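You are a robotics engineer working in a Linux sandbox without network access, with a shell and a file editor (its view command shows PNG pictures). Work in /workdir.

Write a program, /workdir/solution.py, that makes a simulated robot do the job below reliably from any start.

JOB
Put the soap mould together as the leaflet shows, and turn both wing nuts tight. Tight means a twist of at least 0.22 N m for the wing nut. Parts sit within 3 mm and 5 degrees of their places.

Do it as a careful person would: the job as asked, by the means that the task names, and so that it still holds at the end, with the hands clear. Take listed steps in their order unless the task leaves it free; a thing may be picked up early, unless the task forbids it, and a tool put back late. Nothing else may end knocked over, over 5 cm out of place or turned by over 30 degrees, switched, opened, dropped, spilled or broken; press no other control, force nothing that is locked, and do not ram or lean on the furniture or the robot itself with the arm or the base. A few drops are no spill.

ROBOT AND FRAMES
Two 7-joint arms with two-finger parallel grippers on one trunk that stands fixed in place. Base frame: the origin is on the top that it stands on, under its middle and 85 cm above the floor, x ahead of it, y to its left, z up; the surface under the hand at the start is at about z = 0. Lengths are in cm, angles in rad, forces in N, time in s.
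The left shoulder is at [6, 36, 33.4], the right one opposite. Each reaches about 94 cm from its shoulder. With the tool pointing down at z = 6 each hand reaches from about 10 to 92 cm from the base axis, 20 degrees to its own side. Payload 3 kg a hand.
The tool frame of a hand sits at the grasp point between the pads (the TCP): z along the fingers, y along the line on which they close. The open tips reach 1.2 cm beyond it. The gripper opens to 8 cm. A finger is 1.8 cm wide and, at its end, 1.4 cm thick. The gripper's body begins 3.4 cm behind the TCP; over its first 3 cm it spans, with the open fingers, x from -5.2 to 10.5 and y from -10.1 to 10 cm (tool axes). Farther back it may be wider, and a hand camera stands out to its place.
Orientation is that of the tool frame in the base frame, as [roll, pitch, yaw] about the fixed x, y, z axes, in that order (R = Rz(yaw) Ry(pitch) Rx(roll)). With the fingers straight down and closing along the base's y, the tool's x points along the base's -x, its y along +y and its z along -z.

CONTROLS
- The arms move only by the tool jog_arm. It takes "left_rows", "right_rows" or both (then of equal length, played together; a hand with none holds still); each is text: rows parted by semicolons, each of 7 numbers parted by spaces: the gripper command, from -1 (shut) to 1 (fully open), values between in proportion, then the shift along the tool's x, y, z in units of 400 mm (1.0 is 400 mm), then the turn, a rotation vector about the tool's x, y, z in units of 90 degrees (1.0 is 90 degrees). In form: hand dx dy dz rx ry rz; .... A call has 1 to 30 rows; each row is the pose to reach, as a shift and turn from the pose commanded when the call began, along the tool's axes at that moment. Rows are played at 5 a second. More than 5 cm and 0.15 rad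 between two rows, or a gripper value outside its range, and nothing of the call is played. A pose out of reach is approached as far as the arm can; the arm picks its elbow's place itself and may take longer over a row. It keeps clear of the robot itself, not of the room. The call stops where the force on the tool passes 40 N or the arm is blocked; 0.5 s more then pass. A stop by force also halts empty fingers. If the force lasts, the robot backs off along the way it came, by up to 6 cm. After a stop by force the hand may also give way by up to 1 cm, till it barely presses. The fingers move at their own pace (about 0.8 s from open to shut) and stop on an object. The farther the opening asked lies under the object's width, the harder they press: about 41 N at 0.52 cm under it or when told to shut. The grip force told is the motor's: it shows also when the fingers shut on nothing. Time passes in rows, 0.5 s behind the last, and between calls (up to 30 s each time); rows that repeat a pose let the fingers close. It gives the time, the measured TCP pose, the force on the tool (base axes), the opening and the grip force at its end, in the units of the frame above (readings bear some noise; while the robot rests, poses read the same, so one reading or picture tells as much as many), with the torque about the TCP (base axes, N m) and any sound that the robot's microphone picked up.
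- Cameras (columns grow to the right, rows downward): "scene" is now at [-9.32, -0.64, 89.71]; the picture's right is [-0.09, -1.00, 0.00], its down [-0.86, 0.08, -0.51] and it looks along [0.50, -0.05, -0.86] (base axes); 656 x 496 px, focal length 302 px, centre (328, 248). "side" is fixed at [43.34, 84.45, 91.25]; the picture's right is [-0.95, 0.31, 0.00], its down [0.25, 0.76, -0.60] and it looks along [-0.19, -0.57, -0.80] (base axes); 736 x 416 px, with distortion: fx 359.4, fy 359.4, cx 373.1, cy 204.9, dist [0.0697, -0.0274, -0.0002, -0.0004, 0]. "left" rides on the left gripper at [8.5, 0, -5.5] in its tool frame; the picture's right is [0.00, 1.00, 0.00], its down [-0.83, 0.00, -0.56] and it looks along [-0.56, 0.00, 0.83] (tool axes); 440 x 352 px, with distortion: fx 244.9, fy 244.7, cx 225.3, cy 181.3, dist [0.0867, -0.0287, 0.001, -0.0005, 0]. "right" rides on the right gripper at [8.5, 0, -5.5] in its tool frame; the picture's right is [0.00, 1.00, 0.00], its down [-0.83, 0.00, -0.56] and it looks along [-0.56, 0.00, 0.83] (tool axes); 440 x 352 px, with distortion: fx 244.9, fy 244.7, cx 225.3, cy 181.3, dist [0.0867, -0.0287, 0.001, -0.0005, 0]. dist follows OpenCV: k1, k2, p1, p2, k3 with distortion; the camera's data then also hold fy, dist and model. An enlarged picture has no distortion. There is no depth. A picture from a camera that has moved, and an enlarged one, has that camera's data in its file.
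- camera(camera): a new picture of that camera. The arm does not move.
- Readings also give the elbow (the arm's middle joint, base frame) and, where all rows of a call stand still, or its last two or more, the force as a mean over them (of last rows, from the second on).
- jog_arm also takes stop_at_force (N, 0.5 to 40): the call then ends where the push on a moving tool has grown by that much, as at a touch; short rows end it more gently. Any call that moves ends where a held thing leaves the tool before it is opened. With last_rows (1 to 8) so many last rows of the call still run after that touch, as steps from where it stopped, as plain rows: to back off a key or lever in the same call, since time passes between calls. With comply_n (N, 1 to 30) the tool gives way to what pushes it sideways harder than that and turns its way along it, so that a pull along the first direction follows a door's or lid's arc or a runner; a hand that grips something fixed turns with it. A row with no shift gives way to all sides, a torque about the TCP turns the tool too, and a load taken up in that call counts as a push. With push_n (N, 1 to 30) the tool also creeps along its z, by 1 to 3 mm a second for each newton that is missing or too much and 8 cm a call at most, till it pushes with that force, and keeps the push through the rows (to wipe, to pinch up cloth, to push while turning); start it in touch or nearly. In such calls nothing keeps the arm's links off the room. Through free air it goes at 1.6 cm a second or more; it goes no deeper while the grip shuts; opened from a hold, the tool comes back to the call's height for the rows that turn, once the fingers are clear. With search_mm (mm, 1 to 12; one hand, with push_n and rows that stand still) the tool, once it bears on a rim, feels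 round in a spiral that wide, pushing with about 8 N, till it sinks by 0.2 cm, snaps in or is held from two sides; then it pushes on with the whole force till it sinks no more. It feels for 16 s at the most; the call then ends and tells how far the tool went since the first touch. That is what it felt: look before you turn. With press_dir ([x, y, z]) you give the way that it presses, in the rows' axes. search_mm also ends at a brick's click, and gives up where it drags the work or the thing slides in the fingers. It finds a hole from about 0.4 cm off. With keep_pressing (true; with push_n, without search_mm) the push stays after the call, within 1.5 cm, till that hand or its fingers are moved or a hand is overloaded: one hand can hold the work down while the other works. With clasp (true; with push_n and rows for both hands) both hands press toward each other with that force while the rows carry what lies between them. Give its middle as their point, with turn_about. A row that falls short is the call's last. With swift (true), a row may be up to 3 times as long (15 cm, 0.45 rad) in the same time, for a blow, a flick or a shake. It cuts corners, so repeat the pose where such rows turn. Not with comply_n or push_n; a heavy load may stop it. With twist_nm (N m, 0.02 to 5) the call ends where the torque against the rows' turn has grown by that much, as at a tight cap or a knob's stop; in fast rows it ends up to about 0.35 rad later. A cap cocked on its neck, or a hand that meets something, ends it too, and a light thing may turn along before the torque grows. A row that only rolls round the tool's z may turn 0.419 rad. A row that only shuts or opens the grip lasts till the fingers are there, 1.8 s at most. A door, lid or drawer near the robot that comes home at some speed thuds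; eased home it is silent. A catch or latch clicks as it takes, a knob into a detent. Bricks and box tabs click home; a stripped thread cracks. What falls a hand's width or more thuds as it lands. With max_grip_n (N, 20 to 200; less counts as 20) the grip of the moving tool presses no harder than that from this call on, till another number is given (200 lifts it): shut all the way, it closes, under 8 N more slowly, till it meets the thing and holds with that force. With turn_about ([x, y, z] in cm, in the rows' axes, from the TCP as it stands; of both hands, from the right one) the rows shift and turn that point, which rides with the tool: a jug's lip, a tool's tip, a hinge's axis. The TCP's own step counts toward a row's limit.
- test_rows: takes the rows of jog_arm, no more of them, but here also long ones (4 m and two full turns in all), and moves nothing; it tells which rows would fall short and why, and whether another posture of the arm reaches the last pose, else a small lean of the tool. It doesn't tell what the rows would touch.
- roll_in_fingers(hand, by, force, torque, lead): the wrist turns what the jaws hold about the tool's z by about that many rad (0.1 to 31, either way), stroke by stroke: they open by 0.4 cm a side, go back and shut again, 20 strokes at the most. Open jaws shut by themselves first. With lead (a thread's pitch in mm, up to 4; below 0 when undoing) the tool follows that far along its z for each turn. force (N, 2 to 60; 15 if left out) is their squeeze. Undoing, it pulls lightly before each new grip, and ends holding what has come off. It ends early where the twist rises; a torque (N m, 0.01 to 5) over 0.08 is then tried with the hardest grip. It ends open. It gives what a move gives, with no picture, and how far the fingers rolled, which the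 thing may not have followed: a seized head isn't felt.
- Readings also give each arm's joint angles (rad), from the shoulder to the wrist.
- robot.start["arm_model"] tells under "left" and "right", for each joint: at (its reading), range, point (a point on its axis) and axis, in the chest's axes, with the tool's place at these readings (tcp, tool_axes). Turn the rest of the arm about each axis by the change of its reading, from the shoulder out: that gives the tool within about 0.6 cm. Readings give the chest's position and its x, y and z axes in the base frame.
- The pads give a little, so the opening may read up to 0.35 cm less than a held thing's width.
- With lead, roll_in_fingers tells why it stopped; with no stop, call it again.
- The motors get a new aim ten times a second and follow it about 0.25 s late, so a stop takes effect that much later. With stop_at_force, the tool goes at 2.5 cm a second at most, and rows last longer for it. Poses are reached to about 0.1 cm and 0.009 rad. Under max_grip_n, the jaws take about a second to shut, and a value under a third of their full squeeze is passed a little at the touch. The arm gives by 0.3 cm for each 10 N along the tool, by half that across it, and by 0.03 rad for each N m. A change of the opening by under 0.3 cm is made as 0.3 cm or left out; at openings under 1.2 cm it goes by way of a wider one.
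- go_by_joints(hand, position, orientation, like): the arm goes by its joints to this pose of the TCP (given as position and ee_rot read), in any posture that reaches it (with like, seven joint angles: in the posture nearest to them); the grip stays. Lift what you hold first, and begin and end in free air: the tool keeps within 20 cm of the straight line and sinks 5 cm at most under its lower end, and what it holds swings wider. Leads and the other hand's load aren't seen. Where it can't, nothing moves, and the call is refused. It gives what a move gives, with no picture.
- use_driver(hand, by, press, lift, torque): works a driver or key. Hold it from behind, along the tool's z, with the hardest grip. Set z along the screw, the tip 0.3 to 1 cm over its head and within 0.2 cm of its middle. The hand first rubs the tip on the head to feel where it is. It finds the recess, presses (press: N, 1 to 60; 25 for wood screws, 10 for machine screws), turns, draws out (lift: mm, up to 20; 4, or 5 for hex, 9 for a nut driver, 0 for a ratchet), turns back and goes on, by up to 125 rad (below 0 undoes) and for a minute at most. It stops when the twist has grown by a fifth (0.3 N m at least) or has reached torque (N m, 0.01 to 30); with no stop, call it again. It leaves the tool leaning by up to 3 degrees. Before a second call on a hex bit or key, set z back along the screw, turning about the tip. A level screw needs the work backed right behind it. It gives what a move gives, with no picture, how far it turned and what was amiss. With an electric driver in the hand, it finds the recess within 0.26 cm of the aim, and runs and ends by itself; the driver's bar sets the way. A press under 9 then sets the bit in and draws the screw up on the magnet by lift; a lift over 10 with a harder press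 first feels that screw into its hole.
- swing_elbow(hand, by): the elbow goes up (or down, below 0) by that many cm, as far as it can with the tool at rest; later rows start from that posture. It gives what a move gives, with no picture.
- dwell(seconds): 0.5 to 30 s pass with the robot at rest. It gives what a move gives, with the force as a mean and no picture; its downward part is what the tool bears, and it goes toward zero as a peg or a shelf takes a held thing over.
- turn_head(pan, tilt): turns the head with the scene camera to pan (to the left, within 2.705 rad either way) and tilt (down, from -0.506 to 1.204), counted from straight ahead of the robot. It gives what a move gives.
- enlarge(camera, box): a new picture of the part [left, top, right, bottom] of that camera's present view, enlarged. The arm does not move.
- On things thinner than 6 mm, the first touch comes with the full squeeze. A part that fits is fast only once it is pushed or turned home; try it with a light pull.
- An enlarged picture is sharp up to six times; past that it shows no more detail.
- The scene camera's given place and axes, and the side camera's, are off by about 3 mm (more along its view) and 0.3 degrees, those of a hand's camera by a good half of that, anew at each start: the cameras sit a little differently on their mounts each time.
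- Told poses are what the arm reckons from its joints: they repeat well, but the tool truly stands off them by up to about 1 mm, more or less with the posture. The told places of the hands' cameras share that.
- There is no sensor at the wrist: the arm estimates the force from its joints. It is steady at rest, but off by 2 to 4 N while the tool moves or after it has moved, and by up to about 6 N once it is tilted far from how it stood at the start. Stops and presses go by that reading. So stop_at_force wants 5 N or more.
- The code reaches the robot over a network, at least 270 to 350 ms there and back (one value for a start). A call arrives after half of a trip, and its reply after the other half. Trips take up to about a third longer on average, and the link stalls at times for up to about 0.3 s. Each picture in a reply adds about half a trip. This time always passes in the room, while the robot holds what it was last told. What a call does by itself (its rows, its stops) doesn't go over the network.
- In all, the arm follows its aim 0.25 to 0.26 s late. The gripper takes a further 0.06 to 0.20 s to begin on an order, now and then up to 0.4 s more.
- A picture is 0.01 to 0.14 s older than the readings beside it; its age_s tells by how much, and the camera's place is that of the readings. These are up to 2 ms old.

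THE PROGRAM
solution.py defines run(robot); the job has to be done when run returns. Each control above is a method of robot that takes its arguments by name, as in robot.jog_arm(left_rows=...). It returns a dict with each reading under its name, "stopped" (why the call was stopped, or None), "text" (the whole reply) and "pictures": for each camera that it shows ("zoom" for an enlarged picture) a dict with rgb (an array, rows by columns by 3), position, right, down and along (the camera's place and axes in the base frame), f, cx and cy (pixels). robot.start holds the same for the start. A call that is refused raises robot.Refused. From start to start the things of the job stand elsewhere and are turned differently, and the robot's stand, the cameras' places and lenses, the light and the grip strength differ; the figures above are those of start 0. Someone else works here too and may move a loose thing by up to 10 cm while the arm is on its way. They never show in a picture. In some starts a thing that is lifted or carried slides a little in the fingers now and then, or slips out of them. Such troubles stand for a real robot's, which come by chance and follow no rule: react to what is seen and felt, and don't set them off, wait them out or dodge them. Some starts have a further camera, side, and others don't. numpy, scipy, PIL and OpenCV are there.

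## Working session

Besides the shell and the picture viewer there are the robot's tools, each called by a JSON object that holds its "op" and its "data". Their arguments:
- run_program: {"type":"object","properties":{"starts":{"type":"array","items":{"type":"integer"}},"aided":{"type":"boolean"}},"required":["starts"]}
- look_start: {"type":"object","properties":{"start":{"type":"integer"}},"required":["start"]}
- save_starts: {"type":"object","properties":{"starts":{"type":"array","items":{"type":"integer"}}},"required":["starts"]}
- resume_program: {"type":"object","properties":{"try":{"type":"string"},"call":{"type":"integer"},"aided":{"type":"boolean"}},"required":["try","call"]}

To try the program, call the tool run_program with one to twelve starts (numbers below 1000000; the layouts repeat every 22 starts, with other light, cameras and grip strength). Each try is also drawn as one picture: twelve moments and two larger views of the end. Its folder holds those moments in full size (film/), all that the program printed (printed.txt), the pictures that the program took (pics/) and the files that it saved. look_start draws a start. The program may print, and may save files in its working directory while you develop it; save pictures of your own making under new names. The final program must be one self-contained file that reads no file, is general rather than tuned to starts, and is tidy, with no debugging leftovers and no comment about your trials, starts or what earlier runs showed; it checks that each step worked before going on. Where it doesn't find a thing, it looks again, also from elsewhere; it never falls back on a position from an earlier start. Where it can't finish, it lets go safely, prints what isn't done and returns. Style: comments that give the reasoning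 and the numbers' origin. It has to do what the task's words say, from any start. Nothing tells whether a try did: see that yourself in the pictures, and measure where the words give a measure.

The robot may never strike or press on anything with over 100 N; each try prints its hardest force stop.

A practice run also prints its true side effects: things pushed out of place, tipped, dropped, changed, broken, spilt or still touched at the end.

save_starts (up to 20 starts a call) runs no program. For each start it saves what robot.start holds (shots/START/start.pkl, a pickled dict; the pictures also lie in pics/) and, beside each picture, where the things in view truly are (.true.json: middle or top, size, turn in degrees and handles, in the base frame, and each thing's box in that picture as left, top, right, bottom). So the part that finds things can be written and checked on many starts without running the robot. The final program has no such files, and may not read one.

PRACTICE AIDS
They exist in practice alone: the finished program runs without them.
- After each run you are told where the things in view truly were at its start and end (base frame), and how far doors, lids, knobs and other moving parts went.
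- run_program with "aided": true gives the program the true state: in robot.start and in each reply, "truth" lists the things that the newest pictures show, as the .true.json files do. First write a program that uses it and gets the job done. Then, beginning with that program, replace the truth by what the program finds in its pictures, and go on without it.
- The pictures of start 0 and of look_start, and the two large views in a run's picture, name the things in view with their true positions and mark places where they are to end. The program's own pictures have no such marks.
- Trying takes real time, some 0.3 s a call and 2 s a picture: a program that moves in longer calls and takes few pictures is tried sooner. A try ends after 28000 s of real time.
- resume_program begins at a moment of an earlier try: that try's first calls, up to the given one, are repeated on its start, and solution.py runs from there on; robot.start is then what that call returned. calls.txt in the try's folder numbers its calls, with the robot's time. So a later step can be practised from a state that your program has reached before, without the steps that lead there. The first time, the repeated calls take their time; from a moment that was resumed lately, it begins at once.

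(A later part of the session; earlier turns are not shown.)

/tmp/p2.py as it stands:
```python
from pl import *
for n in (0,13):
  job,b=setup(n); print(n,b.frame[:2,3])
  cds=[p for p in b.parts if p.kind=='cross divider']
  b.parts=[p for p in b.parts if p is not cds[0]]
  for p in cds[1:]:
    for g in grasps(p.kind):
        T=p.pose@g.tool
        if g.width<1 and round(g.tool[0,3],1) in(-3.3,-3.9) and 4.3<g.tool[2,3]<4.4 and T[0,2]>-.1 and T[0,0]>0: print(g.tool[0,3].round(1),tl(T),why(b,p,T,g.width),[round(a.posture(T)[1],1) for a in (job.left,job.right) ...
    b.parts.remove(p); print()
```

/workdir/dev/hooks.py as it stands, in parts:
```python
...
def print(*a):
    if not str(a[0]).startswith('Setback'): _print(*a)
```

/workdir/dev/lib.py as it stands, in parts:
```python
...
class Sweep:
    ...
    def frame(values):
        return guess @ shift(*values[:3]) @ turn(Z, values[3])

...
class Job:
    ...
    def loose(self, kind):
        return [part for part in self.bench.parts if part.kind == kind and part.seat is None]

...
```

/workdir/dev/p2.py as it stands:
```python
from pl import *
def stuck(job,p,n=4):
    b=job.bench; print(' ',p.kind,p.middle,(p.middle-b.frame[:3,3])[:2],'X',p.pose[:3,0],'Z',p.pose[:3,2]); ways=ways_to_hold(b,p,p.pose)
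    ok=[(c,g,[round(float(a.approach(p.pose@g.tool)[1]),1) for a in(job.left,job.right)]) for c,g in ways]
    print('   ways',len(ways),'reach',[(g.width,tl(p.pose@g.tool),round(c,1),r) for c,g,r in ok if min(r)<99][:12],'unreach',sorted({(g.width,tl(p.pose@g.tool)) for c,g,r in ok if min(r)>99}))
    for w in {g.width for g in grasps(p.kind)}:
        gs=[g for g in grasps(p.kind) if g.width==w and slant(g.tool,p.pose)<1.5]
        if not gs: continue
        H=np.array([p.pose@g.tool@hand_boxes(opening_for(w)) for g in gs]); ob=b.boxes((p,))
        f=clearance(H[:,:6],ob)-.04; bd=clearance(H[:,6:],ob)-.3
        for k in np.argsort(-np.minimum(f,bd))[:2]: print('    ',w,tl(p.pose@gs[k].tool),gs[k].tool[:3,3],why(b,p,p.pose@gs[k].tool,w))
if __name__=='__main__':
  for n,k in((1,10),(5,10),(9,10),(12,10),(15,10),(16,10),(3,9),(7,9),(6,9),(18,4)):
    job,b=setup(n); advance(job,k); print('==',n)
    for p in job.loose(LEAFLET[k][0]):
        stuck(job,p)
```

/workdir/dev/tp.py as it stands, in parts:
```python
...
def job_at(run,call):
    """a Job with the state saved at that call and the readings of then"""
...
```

```bash
cd /workdir && cat dev/src/25_bench.py dev/src/50_arm.py
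```

```text
# ----------------------------------------------------------------------------
# What takes up room
# ----------------------------------------------------------------------------

# In the frame of the mould: the board that the base is cleated to, and the bars of its two racks.
BOARD = box((-16.7, 9.8), (-30.2, 27.8), (0, BOARD_TOP))
FIXTURE = np.array(
    [BOARD, box((-9.1, 9.1), (-9.2, 9.2), (0, 2.3)), box((-4.8, 4.8), (-14.5, 14.5), (0, 2.3))]
    + [box((x - 0.7, x + 0.7), (16.2, 27.2), (0, 2.4)) for x in (-9.95, 3.05)]
    + [box((x - 0.7, x + 0.7), (-29.8, -15.2), (0, 2.4)) for x in (-4.6, 1.7)])
# The slots of the racks, where the boards are kept standing.
SLOTS = [(kind, shift(x, y, 1.2)) for x, slots in (
    (-3.42, [("side", 17.73), ("long divider", 21.66), ("side", 25.58)]),
    (-1.44, [("end", -16.89), ("end", -20.19), ("cross divider", -23.11), ("cross divider", -25.81),
             ("cross divider", -28.52)])) for kind, y in slots]
# What stands round the board, each with about 0.5 cm to spare.
SURROUNDINGS = np.array([
    box((-4.8, 7.5), (-47, -35.6), (0, 17.1)), box((-3.1, 5.7), (-47, -36.6), (0, 21.7)),   # flaker, its crank and its drawer
    box((-12.5, -4), (-45, -39.4), (0, 16)), box((-7, -4), (-45, -37.5), (0, 5.5)),
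    box((0.5, 40), (28, 75), (0, 7)), box((4, 40), (28, 75), (0, 14)),  # leaflet, leaning back
    box((7.5, 40), (28, 75), (0, 20)), box((10.5, 40), (28, 75), (0, 32)),
    box((10.9, 22), (13, 22), (0, 24.5)), box((18.5, 40), (-8, 28), (0, 26.5)),  # spray bottles
    box((11.8, 16.5), (-22, -10), (0, 5.6)),  # batteries
    box((19, 40), (-47, 28), (0, 8)), box((-25, 1), (38, 75), (0, 8)),  # trays and other small things
    box((30, 40), (-90, 90), (0, 70))])  # wall
# In the robot's frame: the table, and the mast of the head.
STAND = np.array([box((-20, 80), (-100, 100), (-9, 0)),
                  box((-6, 5.8), (-5.8, 5.8), (0, 5)), box((-16, 4), (-4.5, 4.5), (0, 100))])
OPEN_AIR = np.array([30.0, 0, 30])  # between the arms and over the board: room to turn the hand

# The hand in the tool's frame: body, cable box, camera and its stalk, wrist.
CAMERA = pose((8.5, 0, -5.5), unit(np.array([(0, 1, 0), (-0.83, 0, -0.56), (-0.56, 0, 0.83)])).T)
HAND = [box((-2.3, 2.3), (-10.3, 10.3), (-11, -3.3)), box((-5.5, -2), (-2.1, 2.1), (-8.3, -4)),
        CAMERA @ box((-2.2, 2.2), (-1.75, 1.75), (-2.5, 0.4)), box((2, 8), (-1.5, 1.5), (-10.5, -6.5)),
        box((-3, 3), (-9.5, 9.5), (-17, -11)), box((-5, 5), (-5, 5), (-29, -11))]
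# A finger, from its pad outward. Behind the pad its back slopes out by 0.75 cm for each cm.
FINGER = np.array([box((-0.9, 0.9), (0, 1.4), (-2, 1.2)), box((-1.1, 1.1), (0, 2.7), (-3.3, -2)),
                   pose((0, 1.3, -1.2), [(1, 0, 0), (0, 0.7, -0.6), (0, 0, 0.8)])])


def hand_boxes(opening):
    """The six boxes of the fingers, then those of the rest of the hand."""
    finger = shift(y=opening / 2) @ FINGER
    return np.concatenate([finger, turn(Z, np.pi) @ finger, HAND])


@functools.cache
def assembly(seats):
    """The base with boards in their seats as one shape. Each seat is a kind and six numbers."""
    return Shape(BASE.prisms + [carry(from_step(np.array(seat)), each) for kind, *seat in seats
                                for each in SHAPES[kind].prisms], 0.6)


class Part:
    """One part of the kit and where it was last known to be."""

    def __init__(self, kind, where):
        self.kind, self.shape, self.pose = kind, SHAPES[kind], where
        self.is_board = self.shape.size > 10
        self.visited = []  # the poses it has been taken from
        self.seat = None  # its place in the mould, once it is there
        self.tight = False

    @property
    def boxes(self):
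        return self.pose @ self.shape.boxes

    @property
    def middle(self):
        return carry(self.pose, self.shape.middle)


class Bench:
    """The mould's frame and the parts found so far."""

    def __init__(self):
        self.frame = None
        self.parts = []
        self.stand = STAND

    def boxes(self, without=()):
        if self.frame is None:
            # Until the base is found, keep above everything that could stand on the table.
            return np.concatenate([self.stand, [box((10, 80), (-75, 75), (0, 27))]])
        return np.concatenate([self.stand, self.frame @ np.concatenate([FIXTURE, SURROUNDINGS, BASE.boxes])]
                              + [part.boxes for part in self.parts if part not in without])

    def hiders(self, without=()):
        return [(BASE, self.frame)] + [(part.shape, part.pose) for part in self.parts if part not in without]

    def seated(self):
        return [part for part in self.parts if part.seat is not None]

    def floor(self, points):
        """Height of the board or the table at some points."""
        inside = np.abs(carry(np.linalg.inv(self.frame @ BOARD), points)[..., :2]).max(-1) < 1
        return np.where(inside, BOARD_TOP, 0.0)


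# ----------------------------------------------------------------------------
# Moving an arm
# ----------------------------------------------------------------------------

# The first joint stays turned a little inward, so that the shoulder's bulges point away from the bench.
PARKED = np.array([0.3, -0.65, -1.0, 2.1, -0.55, 1.4, -0.8])


class Setback(Exception):
    """A step did not work out; the job goes on from a fresh look."""


class Stuck(Setback):
    """No way on is known, and only a better look could bring one up."""


class Arm:
    """One arm, its gripper and its camera."""

    def __init__(self, robot, side, readings, bench):
        self.robot, self.side, self.readings, self.bench = robot, side, readings, bench
        self.chain = Chain(robot.start, side)
        self.other = None
        # The pose it is making for, and those at which something went wrong, with how much that tells against them.
        self.errand, self.mishaps = None, []
        # Rows count from the commanded pose, which no reading gives.
        self.aim = self.pose
        self.opening = float(np.clip(self.width, 0, 8))
        # The part in the fingers, how it was taken, and its pose in the tool's frame.
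        self.held, self.grasp, self.hold = None, None, None
        # How the camera truly sits against where it is said to be, and how it sees the base's wood.
        self.mount, self.wood = np.eye(4), None
        x, y, _ = self.chain.shoulder
        # Its foot and column, with the 1.5 cm that the robot keeps clear of itself.
        self.column = np.array([box((x - 17, x), (y - 10, y + 10), (0, 10)), *post(x, y, 9.3, 10), *post(x, y, 8.3, 42)])
        bench.stand = np.concatenate([bench.stand, self.column])
        self.parked = np.concatenate([self.chain.limbs(PARKED, 1.5)[0], self.chain.forward(PARKED)[0] @ hand_boxes(8)])

    def read(self, name):
        return np.array(self.readings[f"{self.side}_{name}"], float)

    @property
    def pose(self):
        return pose(self.read("position"), Rotation.from_euler("xyz", self.read("ee_rot")).as_matrix())

    @property
    def joints(self):
        return self.read("joint angles")

    @property
    def roll(self):
        """How far the last joint has turned the hand about its fingers, from the middle of its range."""
        return (self.joints[6] - self.chain.mid[6]) * np.sign(self.chain.axes[6] @ self.chain.tool[:3, 2])

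    @property
    def width(self):
        return float(self.read("gripper_width"))

    # Room

    def boxes(self):
        """The hand and what it holds, in the tool's frame."""
        hand = hand_boxes(self.width)
        return np.concatenate([hand, self.hold @ self.held.shape.boxes]) if self.held else hand

    def obstacles(self):
        """What the hand has to keep off. The other arm counts as it stands now."""
        other = self.other
        return np.concatenate([self.bench.boxes((self.held, other.held)),
                               other.chain.limbs(other.joints, 1.5)[0], other.pose @ other.boxes()])

    def forearm_room(self, joints):
        """The gap between the forearm and the bench's things, or the other arm's column."""
        fixed = self.bench.boxes((self.held, self.other.held))
        not_own = ~(fixed[:, None] == self.column).all((2, 3)).any(1)
        return clearance(self.chain.limbs(joints)[:, 4:], fixed[not_own])

    def above(self, tool, least):
        """A pose at least so far above this one, and little more, at which the hand is in free air."""
        poses = np.array([lifted(tool, height) for height in least + np.arange(12)])
        room = clearance(poses[:, None] @ self.boxes(), self.obstacles())
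        return poses[(np.minimum(room, 1.5) - 0.08 * np.arange(12)).argmax()]

    def posture(self, target, near=None, below=None):
        """The best joint angles for a pose and what they cost, or (None, inf).

        With `below`, the arm has to get from there to that second pose as well.
        """
        joints = self.chain.postures(target)
        if not len(joints):
            return None, np.inf

        def strain(joints):
            room = self.forearm_room(joints)
            return np.where(room > 0.2, self.chain.strain(joints) + 0.5 * np.maximum(0, 2 - room), np.inf)

        cost = strain(joints)
        if below is not None:
            lower, arrived = self.chain.solve(below, joints, hold_third=True)
            arrived &= (self.chain.room(lower) > 0.12) & (np.abs(lower - joints).max(1) < 1)
            cost = np.where(arrived, np.maximum(cost, strain(lower)), np.inf)
        if near is not None:
            cost += 0.1 * np.abs(joints - near).sum(1)
        return (joints[cost.argmin()], cost.min()) if cost.min() < np.inf else (None, np.inf)

    def approach(self, goal, near=None):
        """The same for coming down to a pose past the other arm. Where that went wrong before, it costs more."""
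        room = clearance(np.array([lifted(goal, height) @ HAND for height in (0, 4, 8)]), self.other.parked).min()
        joints, cost = self.posture(lifted(goal, 7), near, goal) if room > 0.5 else (None, np.inf)
        return joints, cost + max(0, 2 - room) + sum(
            weight for failed, weight in self.mishaps if np.less(gap(failed, goal), (4, 0.4)).all())

    # Straight moves

    def play(self, poses, **options):
        """One call of jog_arm through these tool poses; returns why it stopped, if it did."""
        steps = [step_of(inv(self.aim) @ row) / np.repeat([40, np.pi / 2], 3) for row in poses]
        rows = "; ".join(" ".join(f"{n:.5f}" for n in (self.opening / 4 - 1, *step)) for step in steps)
        reply = self.robot.jog_arm(**{f"{self.side}_rows": rows}, **options)
        self.readings.update(reply)
        distance, angle = gap(poses[-1], self.pose)
        if reply["stopped"] or "push_n" in options or distance > 0.6 or angle > 0.1:
            way = poses[-1][:3, 3] - self.aim[:3, 3]
            if "row's line" in str(reply["stopped"]) and np.linalg.norm(way) > 0.05:
                share = (self.pose[:3, 3] - self.aim[:3, 3]) @ way / (way @ way)
                self.aim = between(self.aim, poses[-1], share)
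            else:
                self.aim = self.pose
            if not reply["stopped"] and "push_n" not in options:
                return "the arm fell short"
        else:
            self.aim = poses[-1]
        return reply["stopped"]

    def line(self, target, stride=3.0, **options):
        """Straight to a pose. A row may be 5 cm and 0.15 rad long."""
        start = self.aim
        distance, angle = gap(start, target)
        count = int(max(1, np.ceil(distance / stride), np.ceil(angle / 0.12)))
        poses = [between(start, target, (k + 1) / count) for k in range(count)] + [target]
        for first in range(0, len(poses), 30):
            stopped = self.play(poses[first:first + 30], **options)
            if stopped:
                return stopped
        return None

    def grip(self, opening):
        self.opening = float(np.clip(opening, 0, 8))
        self.play([self.aim] * 2)

    # Moves by the joints

    def route(self, target, joints, refused=()):
        """Stops on a clear way to a posture, or None. Between stops the joints turn evenly.

        `refused` lists the legs, as pairs of postures, that the robot would not go.
        """
        boxes, obstacles = self.boxes(), self.obstacles()
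        shares = np.linspace(0, 1, 25)[:, None]
        # 1.5 cm of room all the way, unless the way begins or ends nearer to something.
        least = min(1.5, clearance(np.array([self.pose, target])[:, None] @ boxes, obstacles).min() - 0.3)
        least_forearm = min(1.5, self.forearm_room(np.array([self.joints, joints])).min() - 0.2)

        Stop = collections.namedtuple("Stop", "tool joints")
        verdicts = {}

        def clear(a, b):
            key = np.r_[a.joints, b.joints].tobytes()
            if key not in verdicts:
                path = a.joints + shares * (b.joints - a.joints)
                tools = self.chain.forward(path)[0]
                places = tools[:, :3, 3]
                # The robot itself refuses a way that sinks by 5 cm or strays by 20.
                verdicts[key] = (
                    min(places[0, 2], places[-1, 2]) - places[:, 2].min() < 4
                    and np.linalg.norm(places - places[0] - shares * (places[-1] - places[0]), axis=1).max() < 18
                    and all(np.abs(np.subtract(leg, (a.joints, b.joints))).max() > 0.15 for leg in refused)
                    and clearance(tools[:, None] @ boxes, obstacles, 2).min() > least
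                    and self.forearm_room(path).min() > least_forearm)
            return verdicts[key]

        def stop_at(position, like):
            """The tool turned as it is in a posture, but at another place."""
            moved = pose(position, self.chain.forward(like)[0][0, :3, :3])
            (found,), (arrived,) = self.chain.solve(moved, like)
            return [Stop(moved, found)] * bool(arrived and np.abs(found - like).max() < 1.2 and self.chain.room(found) > 0.1)

        def way_on(way, move, like):
            return [way + [stop] for stop in stop_at(way[-1].tool[:3, 3] + move, like) if clear(way[-1], stop)]

        def plain_ways(end):
            """Ways out of an end that don't turn the hand: upward, or toward the open middle."""
            inward = OPEN_AIR - end.tool[:3, 3]
            moves = [4 * Z, 10 * Z, 22 * Z, 0.4 * inward, inward] + [10 * unit(inward * mask) for mask in (X, Y, X + Y)]
            return [way for move in moves if np.linalg.norm(move) > 3 for way in way_on([end], move, end.joints)]

        def random_ways(ways, far_end):
            """Out of a tight corner: a step any way from any stop, turning a little toward the far end."""
            return [new for way in chance.choices(ways, k=16) for new in way_on(
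                way, 0.2 * (OPEN_AIR - way[-1].tool[:3, 3]) + [chance.gauss(0, 5) for _ in range(3)],
                way[-1].joints + chance.random() ** 2 * (far_end.joints - way[-1].joints) / 2)]

        def length(way):
            return sum(6 + gap(a.tool, b.tool)[0] for a, b in zip(way, way[1:]))

        start, goal, chance = Stop(self.pose, self.joints), Stop(target, joints), random.Random(len(refused))
        exits, entries, tried = [[start]], [[goal]], set()
        for attempt in range(12):
            # Joints swing the hand in an arc; more legs hold it nearer to the straight line.
            links = sorted((a + b + 8 * legs, k, m, legs) for (k, a), (m, b), legs in itertools.product(
                enumerate(map(length, exits)), enumerate(map(length, entries)), (1, 2, 3) if attempt else (1,))
                if (k, m, legs) not in tried)
            for _, k, m, legs in links[:250] if attempt < 2 else chance.sample(links, min(len(links), 60)):
                tried.add((k, m, legs))
                first, last = exits[k][-1], entries[m][-1]
                middle = [stop for share in np.arange(1, legs) / legs for stop in stop_at(
                    (first.tool + share * (last.tool - first.tool))[:3, 3], first.joints + share * (last.joints - first.joints))]
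                if all(clear(a, b) for a, b in zip([first] + middle, middle + [last])):
                    return exits[k][1:] + middle + entries[m][::-1]
            exits += random_ways(exits, goal) if attempt else plain_ways(start)
            entries += random_ways(entries, start) if attempt else plain_ways(goal)
        return None

    def travel(self, target, joints=None):
        """Through free air to a pose."""
        if joints is None:
            joints = self.posture(target, self.joints)[0]
        refused = []
        while joints is not None and len(refused) < 6 and (stops := self.route(target, joints, refused)):
            for stop, like in stops:
                try:
                    reply = self.robot.go_by_joints(
                        hand=self.side, position=stop[:3, 3].tolist(), like=like.tolist(),
                        orientation=Rotation.from_matrix(stop[:3, :3]).as_euler("xyz").tolist())
                except self.robot.Refused:
                    refused.append((self.joints, like))
                    break
                self.readings.update(reply)
                self.aim = stop
                if reply["stopped"] or gap(stop, self.pose)[0] > 1:
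                    self.aim = self.pose
                    raise Setback(f"the {self.side} arm was stopped on its way: {reply['stopped']}")
            else:
                return
        raise Setback(f"the {self.side} arm has no clear way")

    def hover(self, goal, height):
        """Through free air to some height over a pose, in a posture that can go down to it."""
        target, self.errand = self.above(goal, height), goal
        joints, _ = self.posture(target, self.joints, goal)
        if joints is None:
            raise Setback(f"the {self.side} arm does not reach there")
        self.travel(target, joints)

    def park(self):
        """Out to its own side, high over the table and out of the other arm's way."""
        if np.abs(self.joints - PARKED).max() > 0.1:
            self.travel(self.chain.forward(PARKED)[0][0], PARKED)
```

```bash
cd /workdir && cat > /tmp/s1.py <<'E'
from tp import *
from p2 import stuck
import time
for call in (436,454,474):
    job=job_at('033_start38',call); p=job.loose('wing nut')[0]
    print('==',call, job.bench.frame[:3,3]); stuck(job,p)
E
dev/py /tmp/s1.py; grep -l . runs/*_start16/log.txt runs/*start38/log.txt
```

```text
== 436 [31.61  3.16  0.02]
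  wing nut [14.39 -7.76  0.99] [-17.22 -10.91] X [0.14 0.99 0.  ] Z [ 0.97 -0.13  0.2 ]
   ways 0 reach [] unreach []
     1.46 20 [-0.5   1.36  0.73] f0:0.15@[-3, -1, 0] b6:-0.11@[-32, -3, 2]
     1.46 -20 [-0.5   1.36  0.73] f3:0.15@[-3, -1, 0] b6:-0.11@[-32, -3, 2]
     4.1 1 [0.   0.81 1.23] f3:-0.29@[-3, -1, 0] b8:0.29@[-6, 0, 5]
     4.1 39 [0.   0.99 1.89] f0:-0.29@[-3, -1, 0] b11:0.46@[-6, 0, 5]
     4.05 2 [-0.18  0.63  1.39] f0:-0.55@[-2, -3, -5] b8:0.91@[-6, 0, 5]
     4.05 -2 [-0.18  0.63  1.39] f3:-0.55@[-2, -3, -5] b8:1.08@[-32, -3, 2]
== 454 [31.61  3.16  0.02]
  wing nut [13.47 -9.25  0.82] [-18.14 -12.41] X [0.2  0.94 0.28] Z [ 0.98 -0.21  0.02]
   ways 2 reach [] unreach [(1.46, -6), (1.46, 6)]
     1.46 -6 [0.25 1.43 0.73] f3:0.07@[-3, -1, 0] b6:0.55@[-32, -3, 2]
     1.46 6 [0.25 1.43 0.73] f0:0.07@[-3, -1, 0] b6:0.55@[-32, -3, 2]
     4.1 -1 [0.  0.7 2.5] f3:-0.72@[-2, -3, -5] b6:0.96@[-3, -1, 0]
     4.1 1 [0.  0.7 2.5] f0:-0.72@[-2, -3, -5] b6:0.96@[-3, -1, 0]
     4.05 1 [0.15 0.54 1.21] f3:-0.47@[-3, -1, 0] b8:2.18@[-6, 0, 5]
     4.05 -1 [0.15 0.54 1.21] f0:-0.47@[-3, -1, 0] b8:0.20@[-38, -3, 50]
== 474 [31.61  3.16  0.02]
  wing nut [10.33 -4.48  0.8 ] [-21.28  -7.64] X [ 0.13  0.96 -0.26] Z [ 0.99 -0.13 -0.  ]
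   ways 5 reach [] unreach [(4.05, -10), (4.05, 0)]
     1.46 5 [-0.5   1.36  0.73] f4:0.25@[-32, -3, 2] b6:-3.26@[-38, -3, 50]
     1.46 -5 [-0.5   1.36  0.73] f1:0.25@[-32, -3, 2] b6:-3.26@[-38, -3, 50]
     4.1 0 [0.  0.7 1.1] f3:-0.67@[-2, -3, -5] b7:-0.18@[-32, -3, 2]
     4.1 0 [0.   0.7  1.45] f3:-0.67@[-2, -3, -5] b7:-0.14@[-32, -3, 2]
     4.05 0 [-0.15  0.54  2.53] f0:0.08@[-2, -3, -5] b7:0.33@[-32, -3, 2]
     4.05 0 [-0.15  0.54  1.21] f0:0.08@[-2, -3, -5] b7:0.33@[-32, -3, 2]
runs/031_start16/log.txt
runs/033_start38/log.txt
```

```bash
cd /workdir && for s in 22 23 24 26 34 36 37 41 42 43; do echo "== $s"; W=200 P="SETBACK|drag [lr]|hand_over|INSPECT|passed its|take .* nut" dev/lg 033_start$s; tail -1 runs/033_start$s/log.txt | cut -c1-60; done
```

```text
== 22
 274 500.2 take left nut c17.3 at[0.18 1.03 0.73] w1.46 tilt -7->-6 from [-13.63 -17.56 1.78] r[ 92.2 -16.9 -103. ] to [-13.52 -21.9 1.74] r[ 90. -16. 150.]
 290 560.6 recover SETBACK the left arm was stopped on its way: stopped (left hand): the held thing left the tool; the commanded pose is now the measured one
 296 569.2 take left nut c17.3 at[-0.18 1.03 0.73] w1.46 tilt 5->6 from [-13.44 -18.8 1.76] r[ 90.9 15. -140.4] to [-14.03 -21. 1.74] r[90. 16. 90.]
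 316 619.7 take left nut c13.0 at[-0.2 0.7 1.58] w4.05 tilt -21->50 from [-14.13 -20.94 1.76] r[90.9 15.4 88.4] to [-10.18 -26.69 1.21] r[19.3 5.4 15. ]
 335 673.5 take left nut c3.1 at[ 0. -0.03 1.95] w4.10 tilt 10->10 from [-10.23 -26.73 0.94] r[ 0.2 0.4 -166.6] to [-0. 11.45 8.7 ] r[ 0. 0. 90.]
 344 696.1 recover SETBACK the left arm was stopped on its way: stopped (left hand): the held thing left the tool; the commanded pose is now the measured one
 350 705.6 take left nut c2.6 at[0. 0.03 1.95] w4.10 tilt 10->10 from [ -9.64 -24.93 0.95] r[-0.1 -1.2 22. ] to [-0. 11.45 8.7 ] r[ 0. 0. 150.]
 447 902.7 take left nut c20.3 at[0.2 0.7 1.58] w4.05 tilt 24->20 from [-16.98 -9.99 1.82] r[ 94. -15. 128.] to [-14.03 -21. 1.74] r[ 90. -16. 90.]
 473 957.5 take left nut c11.9 at[0.2 0.7 1.58] w4.05 tilt -20->40 from [-14.18 -20.93 1.74] r[ 89.9 -15.4 88.4] to [-12.74 -20.55 1.34] r[ 29. -7.9 -16. ]
 494 1006.6 take left nut c1.0 at[0. 0. 1.95] w4.10 tilt 2->0 from [-12.94 -20.37 0.97] r[ 1.7 -1. -7.8] to [ -0. -11.45 8.7 ] r[ 0. 0. 30.]
 596 1207.5 INSPECT side 0.69/0.04 side 0.63/0.07 long 0.79/0.05 long 0.79/0.07 side 0.72/0.03 side 0.65/0.08 end 0.48/0.04 end 0.65/0.22 end 0.56/0.06 end 0.57/0.14 cross 0.88/0.04 cross 0.77/0.05 cr
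 598 1213.7 . go_ l [33.33 75.44 43.47] F [-0.9  0.8 -0.3] M
== 23
 270 461.2 take left nut c11.1 at[-0.21 0.73 1.98] w4.05 tilt 39->-30 from [-11.83 -13.9 1.71] r[89. 15.5 2.3] to [-12.65 -21. 1.18] r[ 19.3 5.4 -105. ]
 284 516.4 recover SETBACK the nut is not in the fingers
 290 525.2 take left nut c1.0 at[0. 0. 1.95] w4.10 tilt 0->0 from [-13.69 -21.09 0.92] r[-0.3 -0.3 1.3] to [ 0. 11.45 8.7 ] r[ 0. 0. 60.]
 389 720.2 drag left nut c-7.0 at[-0.65 2.2 1.06] w0.00 tilt 0->0 from [ 6.6 -15.4 1.71] r[ 89.3 16.5 -23.7] to [ 8.1 -17.99 1.71] r[ 89.3 16.5 -23.7]
 401 747.2 take left nut c15.6 at[-0.43 1.17 0.73] w1.46 tilt 3->4 from [ 7.92 -17.68 1.71] r[ 88.3 16.8 -23.5] to [-13.52 -21.9 1.71] r[ 90. 16. 150.1]
 421 790.5 take left nut c10.8 at[-0.21 0.73 1.98] w4.05 tilt 39->-30 from [-13.63 -21.93 1.71] r[ 89. 16.3 148.3] to [-13. -20.65 1.18] r[ 19.3 5.4 -15. ]
 442 839.7 take left nut c0.3 at[0. 0. 1.95] w4.10 tilt 0->0 from [-13.14 -20.48 0.92] r[ 0.4 0.5 -13.5] to [ 0. -11.45 8.7 ] r[0. 0. 0.]
 539 1029.9 INSPECT side 0.71/0.04 side 0.70/0.07 long 0.79/0.01 long 0.84/0.01 side 0.73/0.07 side 0.74/0.08 end 0.50/0.09 end 0.69/0.07 cross 0.83/0.10 cross 0.89/0.17 cross 0.83/0.06 cross 0.78/0.0
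 541 1037.1 . go_ l [33.39 75.29 43.43] F [-0.3  0.9 -1. ] M
== 24
 290 500.6 take left nut c14.7 at[-0.18 1.03 0.73] w1.46 tilt 6->6 from [-14.93 -21.97 1.73] r[ 89.1 16.3 -50.5] to [-13. -19.96 1.73] r[90. 16. -0.]
 309 558.9 take left nut c11.3 at[-0.21 0.73 1.78] w4.05 tilt -30->40 from [-13.07 -19.96 1.73] r[89.7 15.1 1.8] to [-10.31 -26.82 1.2 ] r[19.3 5.4 44.9]
 330 616.2 take left nut c1.7 at[ 0. -0.03 1.95] w4.10 tilt 10->10 from [-10.17 -26.85 0.94] r[-0.5 -0.5 42.5] to [ 0. 11.45 8.7 ] r[ 0. 0. 90.]
 424 800.7 take left nut c15.2 at[0.36 0.99 0.73] w1.46 tilt 3->4 from [-11.36 -13. 1.74] r[ 90.8 -16.5 -162.2] to [-13.52 -21.9 1.73] r[ 90. -16. 150.]
 444 840.6 take left nut c10.8 at[0.21 0.73 1.98] w4.05 tilt 40->-30 from [-13.29 -22.12 1.73] r[ 89.7 -15.8 150. ] to [-13. -21.35 1.2 ] r[ 19.3 -5.4 -165. ]
 464 886.7 take left nut c0.6 at[0. 0. 1.95] w4.10 tilt 0->0 from [-13.07 -21.42 0.94] r[ 0.3 -0.7 15.3] to [ 0. -11.45 8.7 ] r[ 0. 0. 60.]
 562 1074.0 INSPECT side 0.73/0.08 side 0.66/0.06 long 0.83/0.06 long 0.78/0.02 side 0.70/0.06 side 0.79/0.06 end 0.75/0.13 end 0.67/0.04 end 0.60/0.02 end 0.63/0.02 cross 0.82/0.02 cross 0.82/0.01 cr
 564 1080.2 . go_ l [33.33 75.36 43.52] F [ 0.4 -1.2  0.2] M
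== 26
 279 506.1 take left nut c13.8 at[0.2 0.7 1.58] w4.05 tilt -21->40 from [-15.45 -19.43 1.69] r[ 91.4 -15.4 177.9] to [-12.74 -20.55 1.26] r[ 29. -7.9 -16. ]
 300 577.4 take left nut c3.1 at[ 0. -0.35 1.95] w4.10 tilt 2->0 from [-12.89 -20.76 0.9 ] r[ 2.2 1.3 -16.1] to [ 0. 11.45 8.7 ] r[ 0. 0. 90.]
 395 772.1 take left nut c20.6 at[0.15 0.53 1.42] w4.05 tilt 0->0 from [-13.15 -10.23 1.66] r[ 89.5 -15.8 -101.6] to [-14.03 -21. 1.66] r[ 90. -16. 90.]
 422 837.5 take left nut c16.5 at[0.36 0.99 0.73] w1.46 tilt 5->4 from [-13.97 -20.91 1.68] r[ 90.6 -15.4 88.1] to [-12.48 -21.9 1.66] r[ 90. -16. -150.]
 441 883.6 take left nut c16.5 at[0.36 0.99 0.73] w1.46 tilt 3->4 from [-12. -21.68 1.67] r[ 90.3 -16.6 -146.5] to [-13. -22.03 1.66] r[ 90. -16. -180.]
 460 928.2 take left nut c12.2 at[0.2 0.7 1.58] w4.05 tilt -19->40 from [-13.04 -22.15 1.66] r[ 89.3 -16.1 -179. ] to [-12.74 -20.55 1.26] r[ 29. -7.9 -16. ]
 482 976.5 take left nut c1.0 at[0. 0. 1.95] w4.10 tilt 1->0 from [-12.89 -20.62 0.88] r[ 1. -0.4 -6.5] to [ 0. -11.45 8.7 ] r[ 0. 0. 30.]
 585 1180.6 INSPECT side 0.74/0.02 side 0.74/0.08 long 0.83/0.01 long 0.84/0.06 side 0.78/0.05 side 0.73/0.06 end 0.65/0.06 end 0.69/0.04 end 0.66/0.02 end 0.67/0.07 cross 0.91/0.03 cross 0.83/0.06 cr
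 587 1186.8 . go_ l [33.29 75.45 43.38] F [-2.1 -0.9 -1.1] M
== 34
 284 491.8 take left nut c15.0 at[0.2 0.7 1.58] w4.05 tilt -20->40 from [-16.66 -12.57 1.75] r[ 90.5 -16.7 154.4] to [-12.74 -20.55 1.34] r[ 29. -7.9 -16. ]
 305 554.8 take left nut c3.3 at[0. 0.38 1.82] w4.10 tilt 18->20 from [-12.79 -20.65 0.97] r[ 1.8 1.4 -15.2] to [-0. 11.45 8.7 ] r[ 0. 0. 150.]
 401 750.6 take left nut c19.6 at[-0.18 0.63 1.39] w4.05 tilt 10->10 from [ -9.67 -10.57 1.74] r[ 90.3 17.7 -70.3] to [-14.03 -21. 1.74] r[90. 16. 90.1]
 423 795.7 take left nut c9.7 at[-0.18 0.62 1.96] w4.05 tilt -25->40 from [-14.09 -20.99 1.74] r[84.8 15.9 89.7] to [-12.82 -20.69 1.21] r[ 19.3 5.4 -45. ]
 435 830.6 recover SETBACK the left arm was stopped on its way: stopped (left hand): the held thing left the tool; the commanded pose is now the measured one
 454 862.1 take left nut c17.1 at[0.36 0.99 0.73] w1.46 tilt -3->-4 from [-11.14 -24.39 1.74] r[ 88.7 -16.6 21.5] to [-10. -22.04 1.74] r[ 90. -16. -179.9]
 475 909.1 take left nut c16.6 at[0.36 0.99 0.73] w1.46 tilt 2->4 from [-10.32 -22.04 1.81] r[ 92.4 -17.9 -175.5] to [ -9.48 -21.9 1.74] r[ 90. -16. -149.9]
 494 948.5 take left nut c16.7 at[-0. 1.05 0.73] w1.46 tilt 18->-16 from [ -9.08 -21.74 1.77] r[ 90.6 -18.5 -154.1] to [-14.03 -21. 1.74] r[90. 16. 90.1]
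 516 994.0 take left nut c10.9 at[-0.21 0.73 1.78] w4.05 tilt -25->30 from [-13.96 -21.01 1.74] r[85.1 15. 87.4] to [ -9.55 -20.74 1.34] r[ 29. 7.9 -73.9]
 523 1019.3 recover SETBACK the nut is not in the fingers
 530 1031.4 take left nut c18.8 at[-0. 1.25 0.73] w1.46 tilt -16->-16 from [-15.36 -21.39 1.74] r[87.6 15.6 66.3] to [-21.03 -15. 0.84] r[90. 16. 90.1]
 550 1075.7 take left nut c17.9 at[0.22 1.23 0.73] w1.46 tilt -25->6 from [-21.12 -15.03 0.87] r[91.3 15.4 91.9] to [-13.52 -14.1 1.74] r[ 90. -16. 30.1]
 571 1121.3 take left nut c17.3 at[0.18 1.03 0.73] w1.46 tilt 6->6 from [-13.13 -14.14 1.76] r[ 91.3 -16.2 37. ] to [-10.9 -20.48 1.74] r[ 90. -16. 60.1]
 592 1164.7 take left nut c12.7 at[0.18 0.62 1.77] w4.05 tilt -19->40 from [-10.91 -20.52 1.74] r[ 89.3 -16.4 61. ] to [-12.55 -20.74 1.34] r[ 29. -7.9 -46. ]
 613 1215.8 take left nut c0.8 at[0. 0. 1.95] w4.10 tilt 0->0 from [-12.6 -20.75 0.95] r[ 0.2 -0.6 136.6] to [ 0. -11.45 8.7 ] r[ 0. 0. 180.]
 710 1408.8 INSPECT side 0.71/0.02 side 0.72/0.04 long 0.79/0.02 long 0.83/0.05 side 0.71/0.08 side 0.73/0.04 end 0.54/0.08 end 0.74/0.07 cross 0.83/0.04 cross 0.79/0.05 cross 0.79/0.03 cross 0.76/0.0
 712 1415.4 . go_ l [33.29 75.43 43.47] F [0.7 2.  0.4] M [-
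== 36
 265 465.0 take left nut c12.2 at[0.2 0.7 1.58] w4.05 tilt -20->40 from [-11.48 -21.62 1.74] r[ 89.7 -16.3 -124.1] to [-12.74 -20.55 1.34] r[ 29. -7.9 -15.9]
 285 530.2 take left nut c1.0 at[0. 0. 1.95] w4.10 tilt -1->0 from [-12.89 -20.61 0.96] r[ 0.9 -0.5 170.9] to [ 0. 11.45 8.7 ] r[ 0. 0. -120.]
 380 719.9 drag left nut c-8.9 at[ 0.01 2.19 -0.46] w0.00 tilt 0->0 from [-17.12 -16.73 1.38] r[124.3 -0.2 -67.7] to [-20.13 -11.54 1.38] r[124.3 -0.2 -67.7]
 392 754.5 take left nut c14.7 at[0.18 1.03 0.73] w1.46 tilt 6->6 from [-19.49 -12.22 0.86] r[ 90.9 -15.8 -62.9] to [-13.52 -21.9 1.74] r[ 90. -16. 150.1]
 413 804.1 take left nut c14.2 at[0.18 1.03 0.73] w1.46 tilt 7->6 from [-13.42 -21.95 1.74] r[ 89.9 -17.2 152.8] to [-13.52 -27.9 1.74] r[ 90. -16. 150.1]
 432 846.4 take left nut c10.1 at[0.21 0.73 1.98] w4.05 tilt 40->-30 from [-13.52 -28.12 1.74] r[ 89.8 -16.7 150.1] to [-12.65 -21. 1.22] r[ 19.3 -5.4 -74.8]
 454 898.1 take left nut c0.3 at[0. 0. 1.95] w4.10 tilt 0->0 from [-12.49 -21.2 0.95] r[ -0.1 -0.7 -73.6] to [ -0. -11.45 8.7 ] r[ 0. 0. -30.]
 551 1093.3 INSPECT side 0.67/0.08 side 0.76/0.02 long 0.83/0.05 long 0.80/0.01 side 0.71/0.07 side 0.66/0.02 end 0.48/0.07 end 0.69/0.06 end 0.60/0.01 end 0.61/0.02 cross 0.77/0.06 cross 0.89/0.03 cr
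 553 1099.9 . go_ l [33.24 75.39 43.45] F [ 0.2 -0.2 -0.5] M
== 37
 52 110.8 recover SETBACK the right arm was stopped on its way: stopped (right hand): the held thing left the tool; the commanded pose is now the measured one
 154 274.4 recover SETBACK the end is not in the fingers
 303 528.8 take left nut c17.5 at[-0. 1.25 0.73] w1.46 tilt -17->16 from [-14.03 -26.29 1.72] r[88.4 17.1 42.7] to [-13.52 -21.9 1.72] r[ 90. -16. 150.1]
 326 592.8 take left nut c12.5 at[0.21 0.73 1.98] w4.05 tilt 39->-30 from [-13.47 -21.9 1.72] r[ 88.8 -16.5 153.5] to [-12.65 -21. 1.2 ] r[ 19.3 -5.4 -74.8]
 348 654.6 take left nut c2.6 at[ 0. -0.05 1.94] w4.10 tilt 22->20 from [-12.35 -21. 0.95] r[ 1.8 -0.2 118.6] to [ 0. 11.45 8.7 ] r[ 0. 0. -30.]
 445 850.4 take left nut c18.8 at[0.5 1.36 0.73] w1.46 tilt -1->-4 from [-18.3 -21.54 0.82] r[ 86.6 -18.6 51.7] to [-14.04 -21. 1.72] r[ 90. -16. 90.1]
 471 905.6 take left nut c11.7 at[0.2 0.7 1.58] w4.05 tilt -20->40 from [-13.87 -20.8 1.73] r[ 90.1 -16.6 97.3] to [-12.74 -20.55 1.32] r[ 29. -7.9 -16. ]
 492 954.4 take left nut c1.4 at[0. 0. 1.95] w4.10 tilt 3->0 from [-12.7 -20.44 0.99] r[ -2.8 3.6 170.1] to [ 0. -11.45 8.7 ] r[ 0. 0. -150.]
 594 1155.5 INSPECT long 0.82/0.04 long 0.66/0.05 side 0.72/0.04 side 0.75/0.08 end 0.68/0.03 end 0.75/0.12 cross 0.90/0.04 cross 0.81/0.06 cross 0.82/0.04 cross 0.78/0.06 cross 0.83/0.06 cross 0.81/0
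 596 1161.7 . go_ l [33.31 75.38 43.49] F [ 0.1  0.3 -0.6] M
== 41
 272 464.6 take left nut c12.9 at[0.2 0.7 1.58] w4.05 tilt -19->50 from [-15.93 -17.25 1.75] r[ 89. -17.9 157.4] to [-10.31 -20.82 1.22] r[19.3 -5.4 75.1]
 298 540.1 take left nut c1.8 at[0. 0. 1.95] w4.10 tilt -1->0 from [-10.25 -20.85 0.96] r[ 0.6 -0.1 -104.5] to [-0. 11.45 8.7 ] r[ 0. 0. -60.]
 391 720.4 take left nut c16.6 at[-0.15 0.54 1.21] w4.05 tilt -2->0 from [-15.76 -24.67 1.75] r[ 88.3 16. -69.7] to [-13. -13.97 1.75] r[90. 16. -0.]
 411 758.7 take left nut c10.5 at[-0.21 0.73 1.98] w4.05 tilt 40->-30 from [-13.16 -13.91 1.75] r[89.8 15.5 2.7] to [-12.65 -21. 1.22] r[ 19.3 5.4 -105.1]
 431 800.1 take left nut c0.3 at[0. 0. 1.95] w4.10 tilt 0->0 from [-12.56 -21. 0.96] r[ -0. 0.5 -111.4] to [ -0. -11.45 8.7 ] r[ 0. 0. -120.]
 528 986.7 INSPECT side 0.70/0.09 side 0.70/0.07 long 0.83/0.06 long 0.82/0.09 side 0.69/0.05 side 0.69/0.08 end 0.63/0.09 end 0.67/0.05 end 0.63/0.09 end 0.64/0.05 cross 0.88/0.09 cross 0.82/0.04 cro
 530  993.0 . go_ l [33.3  75.39 43.47] F [ 0.5 -1.   0.4] M
== 42
 276 469.4 take right nut c3.0 at[ 0. -0.05 1.94] w4.10 tilt 21->20 from [-13.7 -13.57 0.96] r[ 1.4 0.3 90. ] to [ 0. 11.45 8.7 ] r[ 0. 0. -150.]
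 371 654.8 take left nut c16.8 at[-0.43 1.17 0.73] w1.46 tilt -5->-4 from [-17.42 -25.79 1.33] r[ 104.7 14.5 -155.8] to [-13.52 -21.9 1.74] r[ 90. 16. 150.]
 385 702.5 . jog l [ 13.96 -16.51 2.24] F [-1.1 -0.1 0.4] M [ 0.24 -0.12 0.28] w 1.22 stopped in row 1 (left hand): the force on the tool passed its limit at 40 N (the readings 
 398 723.2 take left nut c11.1 at[-0.21 0.73 1.98] w4.05 tilt 38->-30 from [-13.43 -21.77 1.74] r[ 88.1 16.3 144.2] to [-12.65 -21. 1.22] r[ 19.3 5.4 -105.1]
 418 768.0 take left nut c1.2 at[0. 0. 1.95] w4.10 tilt 0->0 from [-12.73 -21.05 0.94] r[ 0.2 0. 67.3] to [ 0. -11.45 8.7 ] r[ 0. 0. 120.]
 515 955.4 INSPECT side 0.73/0.05 side 0.77/0.03 long 0.82/0.03 long 0.83/0.08 side 0.72/0.05 side 0.74/0.03 end 0.75/0.06 end 0.77/0.06 cross 0.81/0.04 cross 0.84/0.04 cross 0.89/0.07 cross 0.82/0.04
 517  961.7 . go_ l [33.26 75.38 43.46] F [-0.8  0.3  0.1] M
== 43
 121 208.0 recover SETBACK the end is not in the fingers
 198 335.7 recover SETBACK the cross divider is not in the fingers
 214 362.0 recover SETBACK the cross divider is not in the fingers
 357 619.1 take left nut c18.9 at[-0.36 0.99 0.73] w1.46 tilt -5->-4 from [-14.34 -6.49 1.74] r[ 90.1 15.1 -26. ] to [-13.01 -22.04 1.74] r[ 90. 16. 179.6]
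 383 696.0 take left nut c12.8 at[-0.18 0.62 1.77] w4.05 tilt -19->40 from [-13.08 -22.13 1.74] r[ 89. 15.8 -179.2] to [-12.74 -20.55 1.34] r[ 29. 7.9 -44.4]
 405 745.5 take left nut c2.5 at[ 0. -0.35 1.95] w4.10 tilt -1->0 from [-12.85 -20.54 0.95] r[ -0.5 0.5 -49.2] to [-0. 11.45 8.7 ] r[ 0. 0. 60.]
 501 935.1 take left nut c17.2 at[0.22 1.23 0.73] w1.46 tilt 3->-26 from [-12.33 -17.19 1.38] r[ 90.4 -13.2 -167.1] to [-14.03 -20.99 1.74] r[90. 16. 89.6]
 523 983.0 take left nut c11.9 at[-0.2 0.7 1.58] w4.05 tilt -19->40 from [-13.94 -20.68 1.74] r[89.3 16.4 84.8] to [-12.74 -20.55 1.34] r[ 29. 7.9 -44.4]
 544 1032.6 take left nut c0.8 at[0. 0. 1.95] w4.10 tilt 0->0 from [-12.81 -20.44 0.97] r[ -0.1 -2.1 133.2] to [ 0. -11.45 8.7 ] r[ 0. 0. 180.]
 641 1222.7 INSPECT side 0.70/0.02 side 0.71/0.02 long 0.76/0.02 long 0.80/0.07 side 0.70/0.11 side 0.71/0.06 end 0.71/0.07 end 0.72/0.09 cross 0.80/0.06 cross 0.82/0.06 cross 0.80/0.03 cross 0.82/0.0
 643 1228.8 . go_ l [33.26 75.38 43.52] F [ 0.8 -0.3 -1.5] M
```

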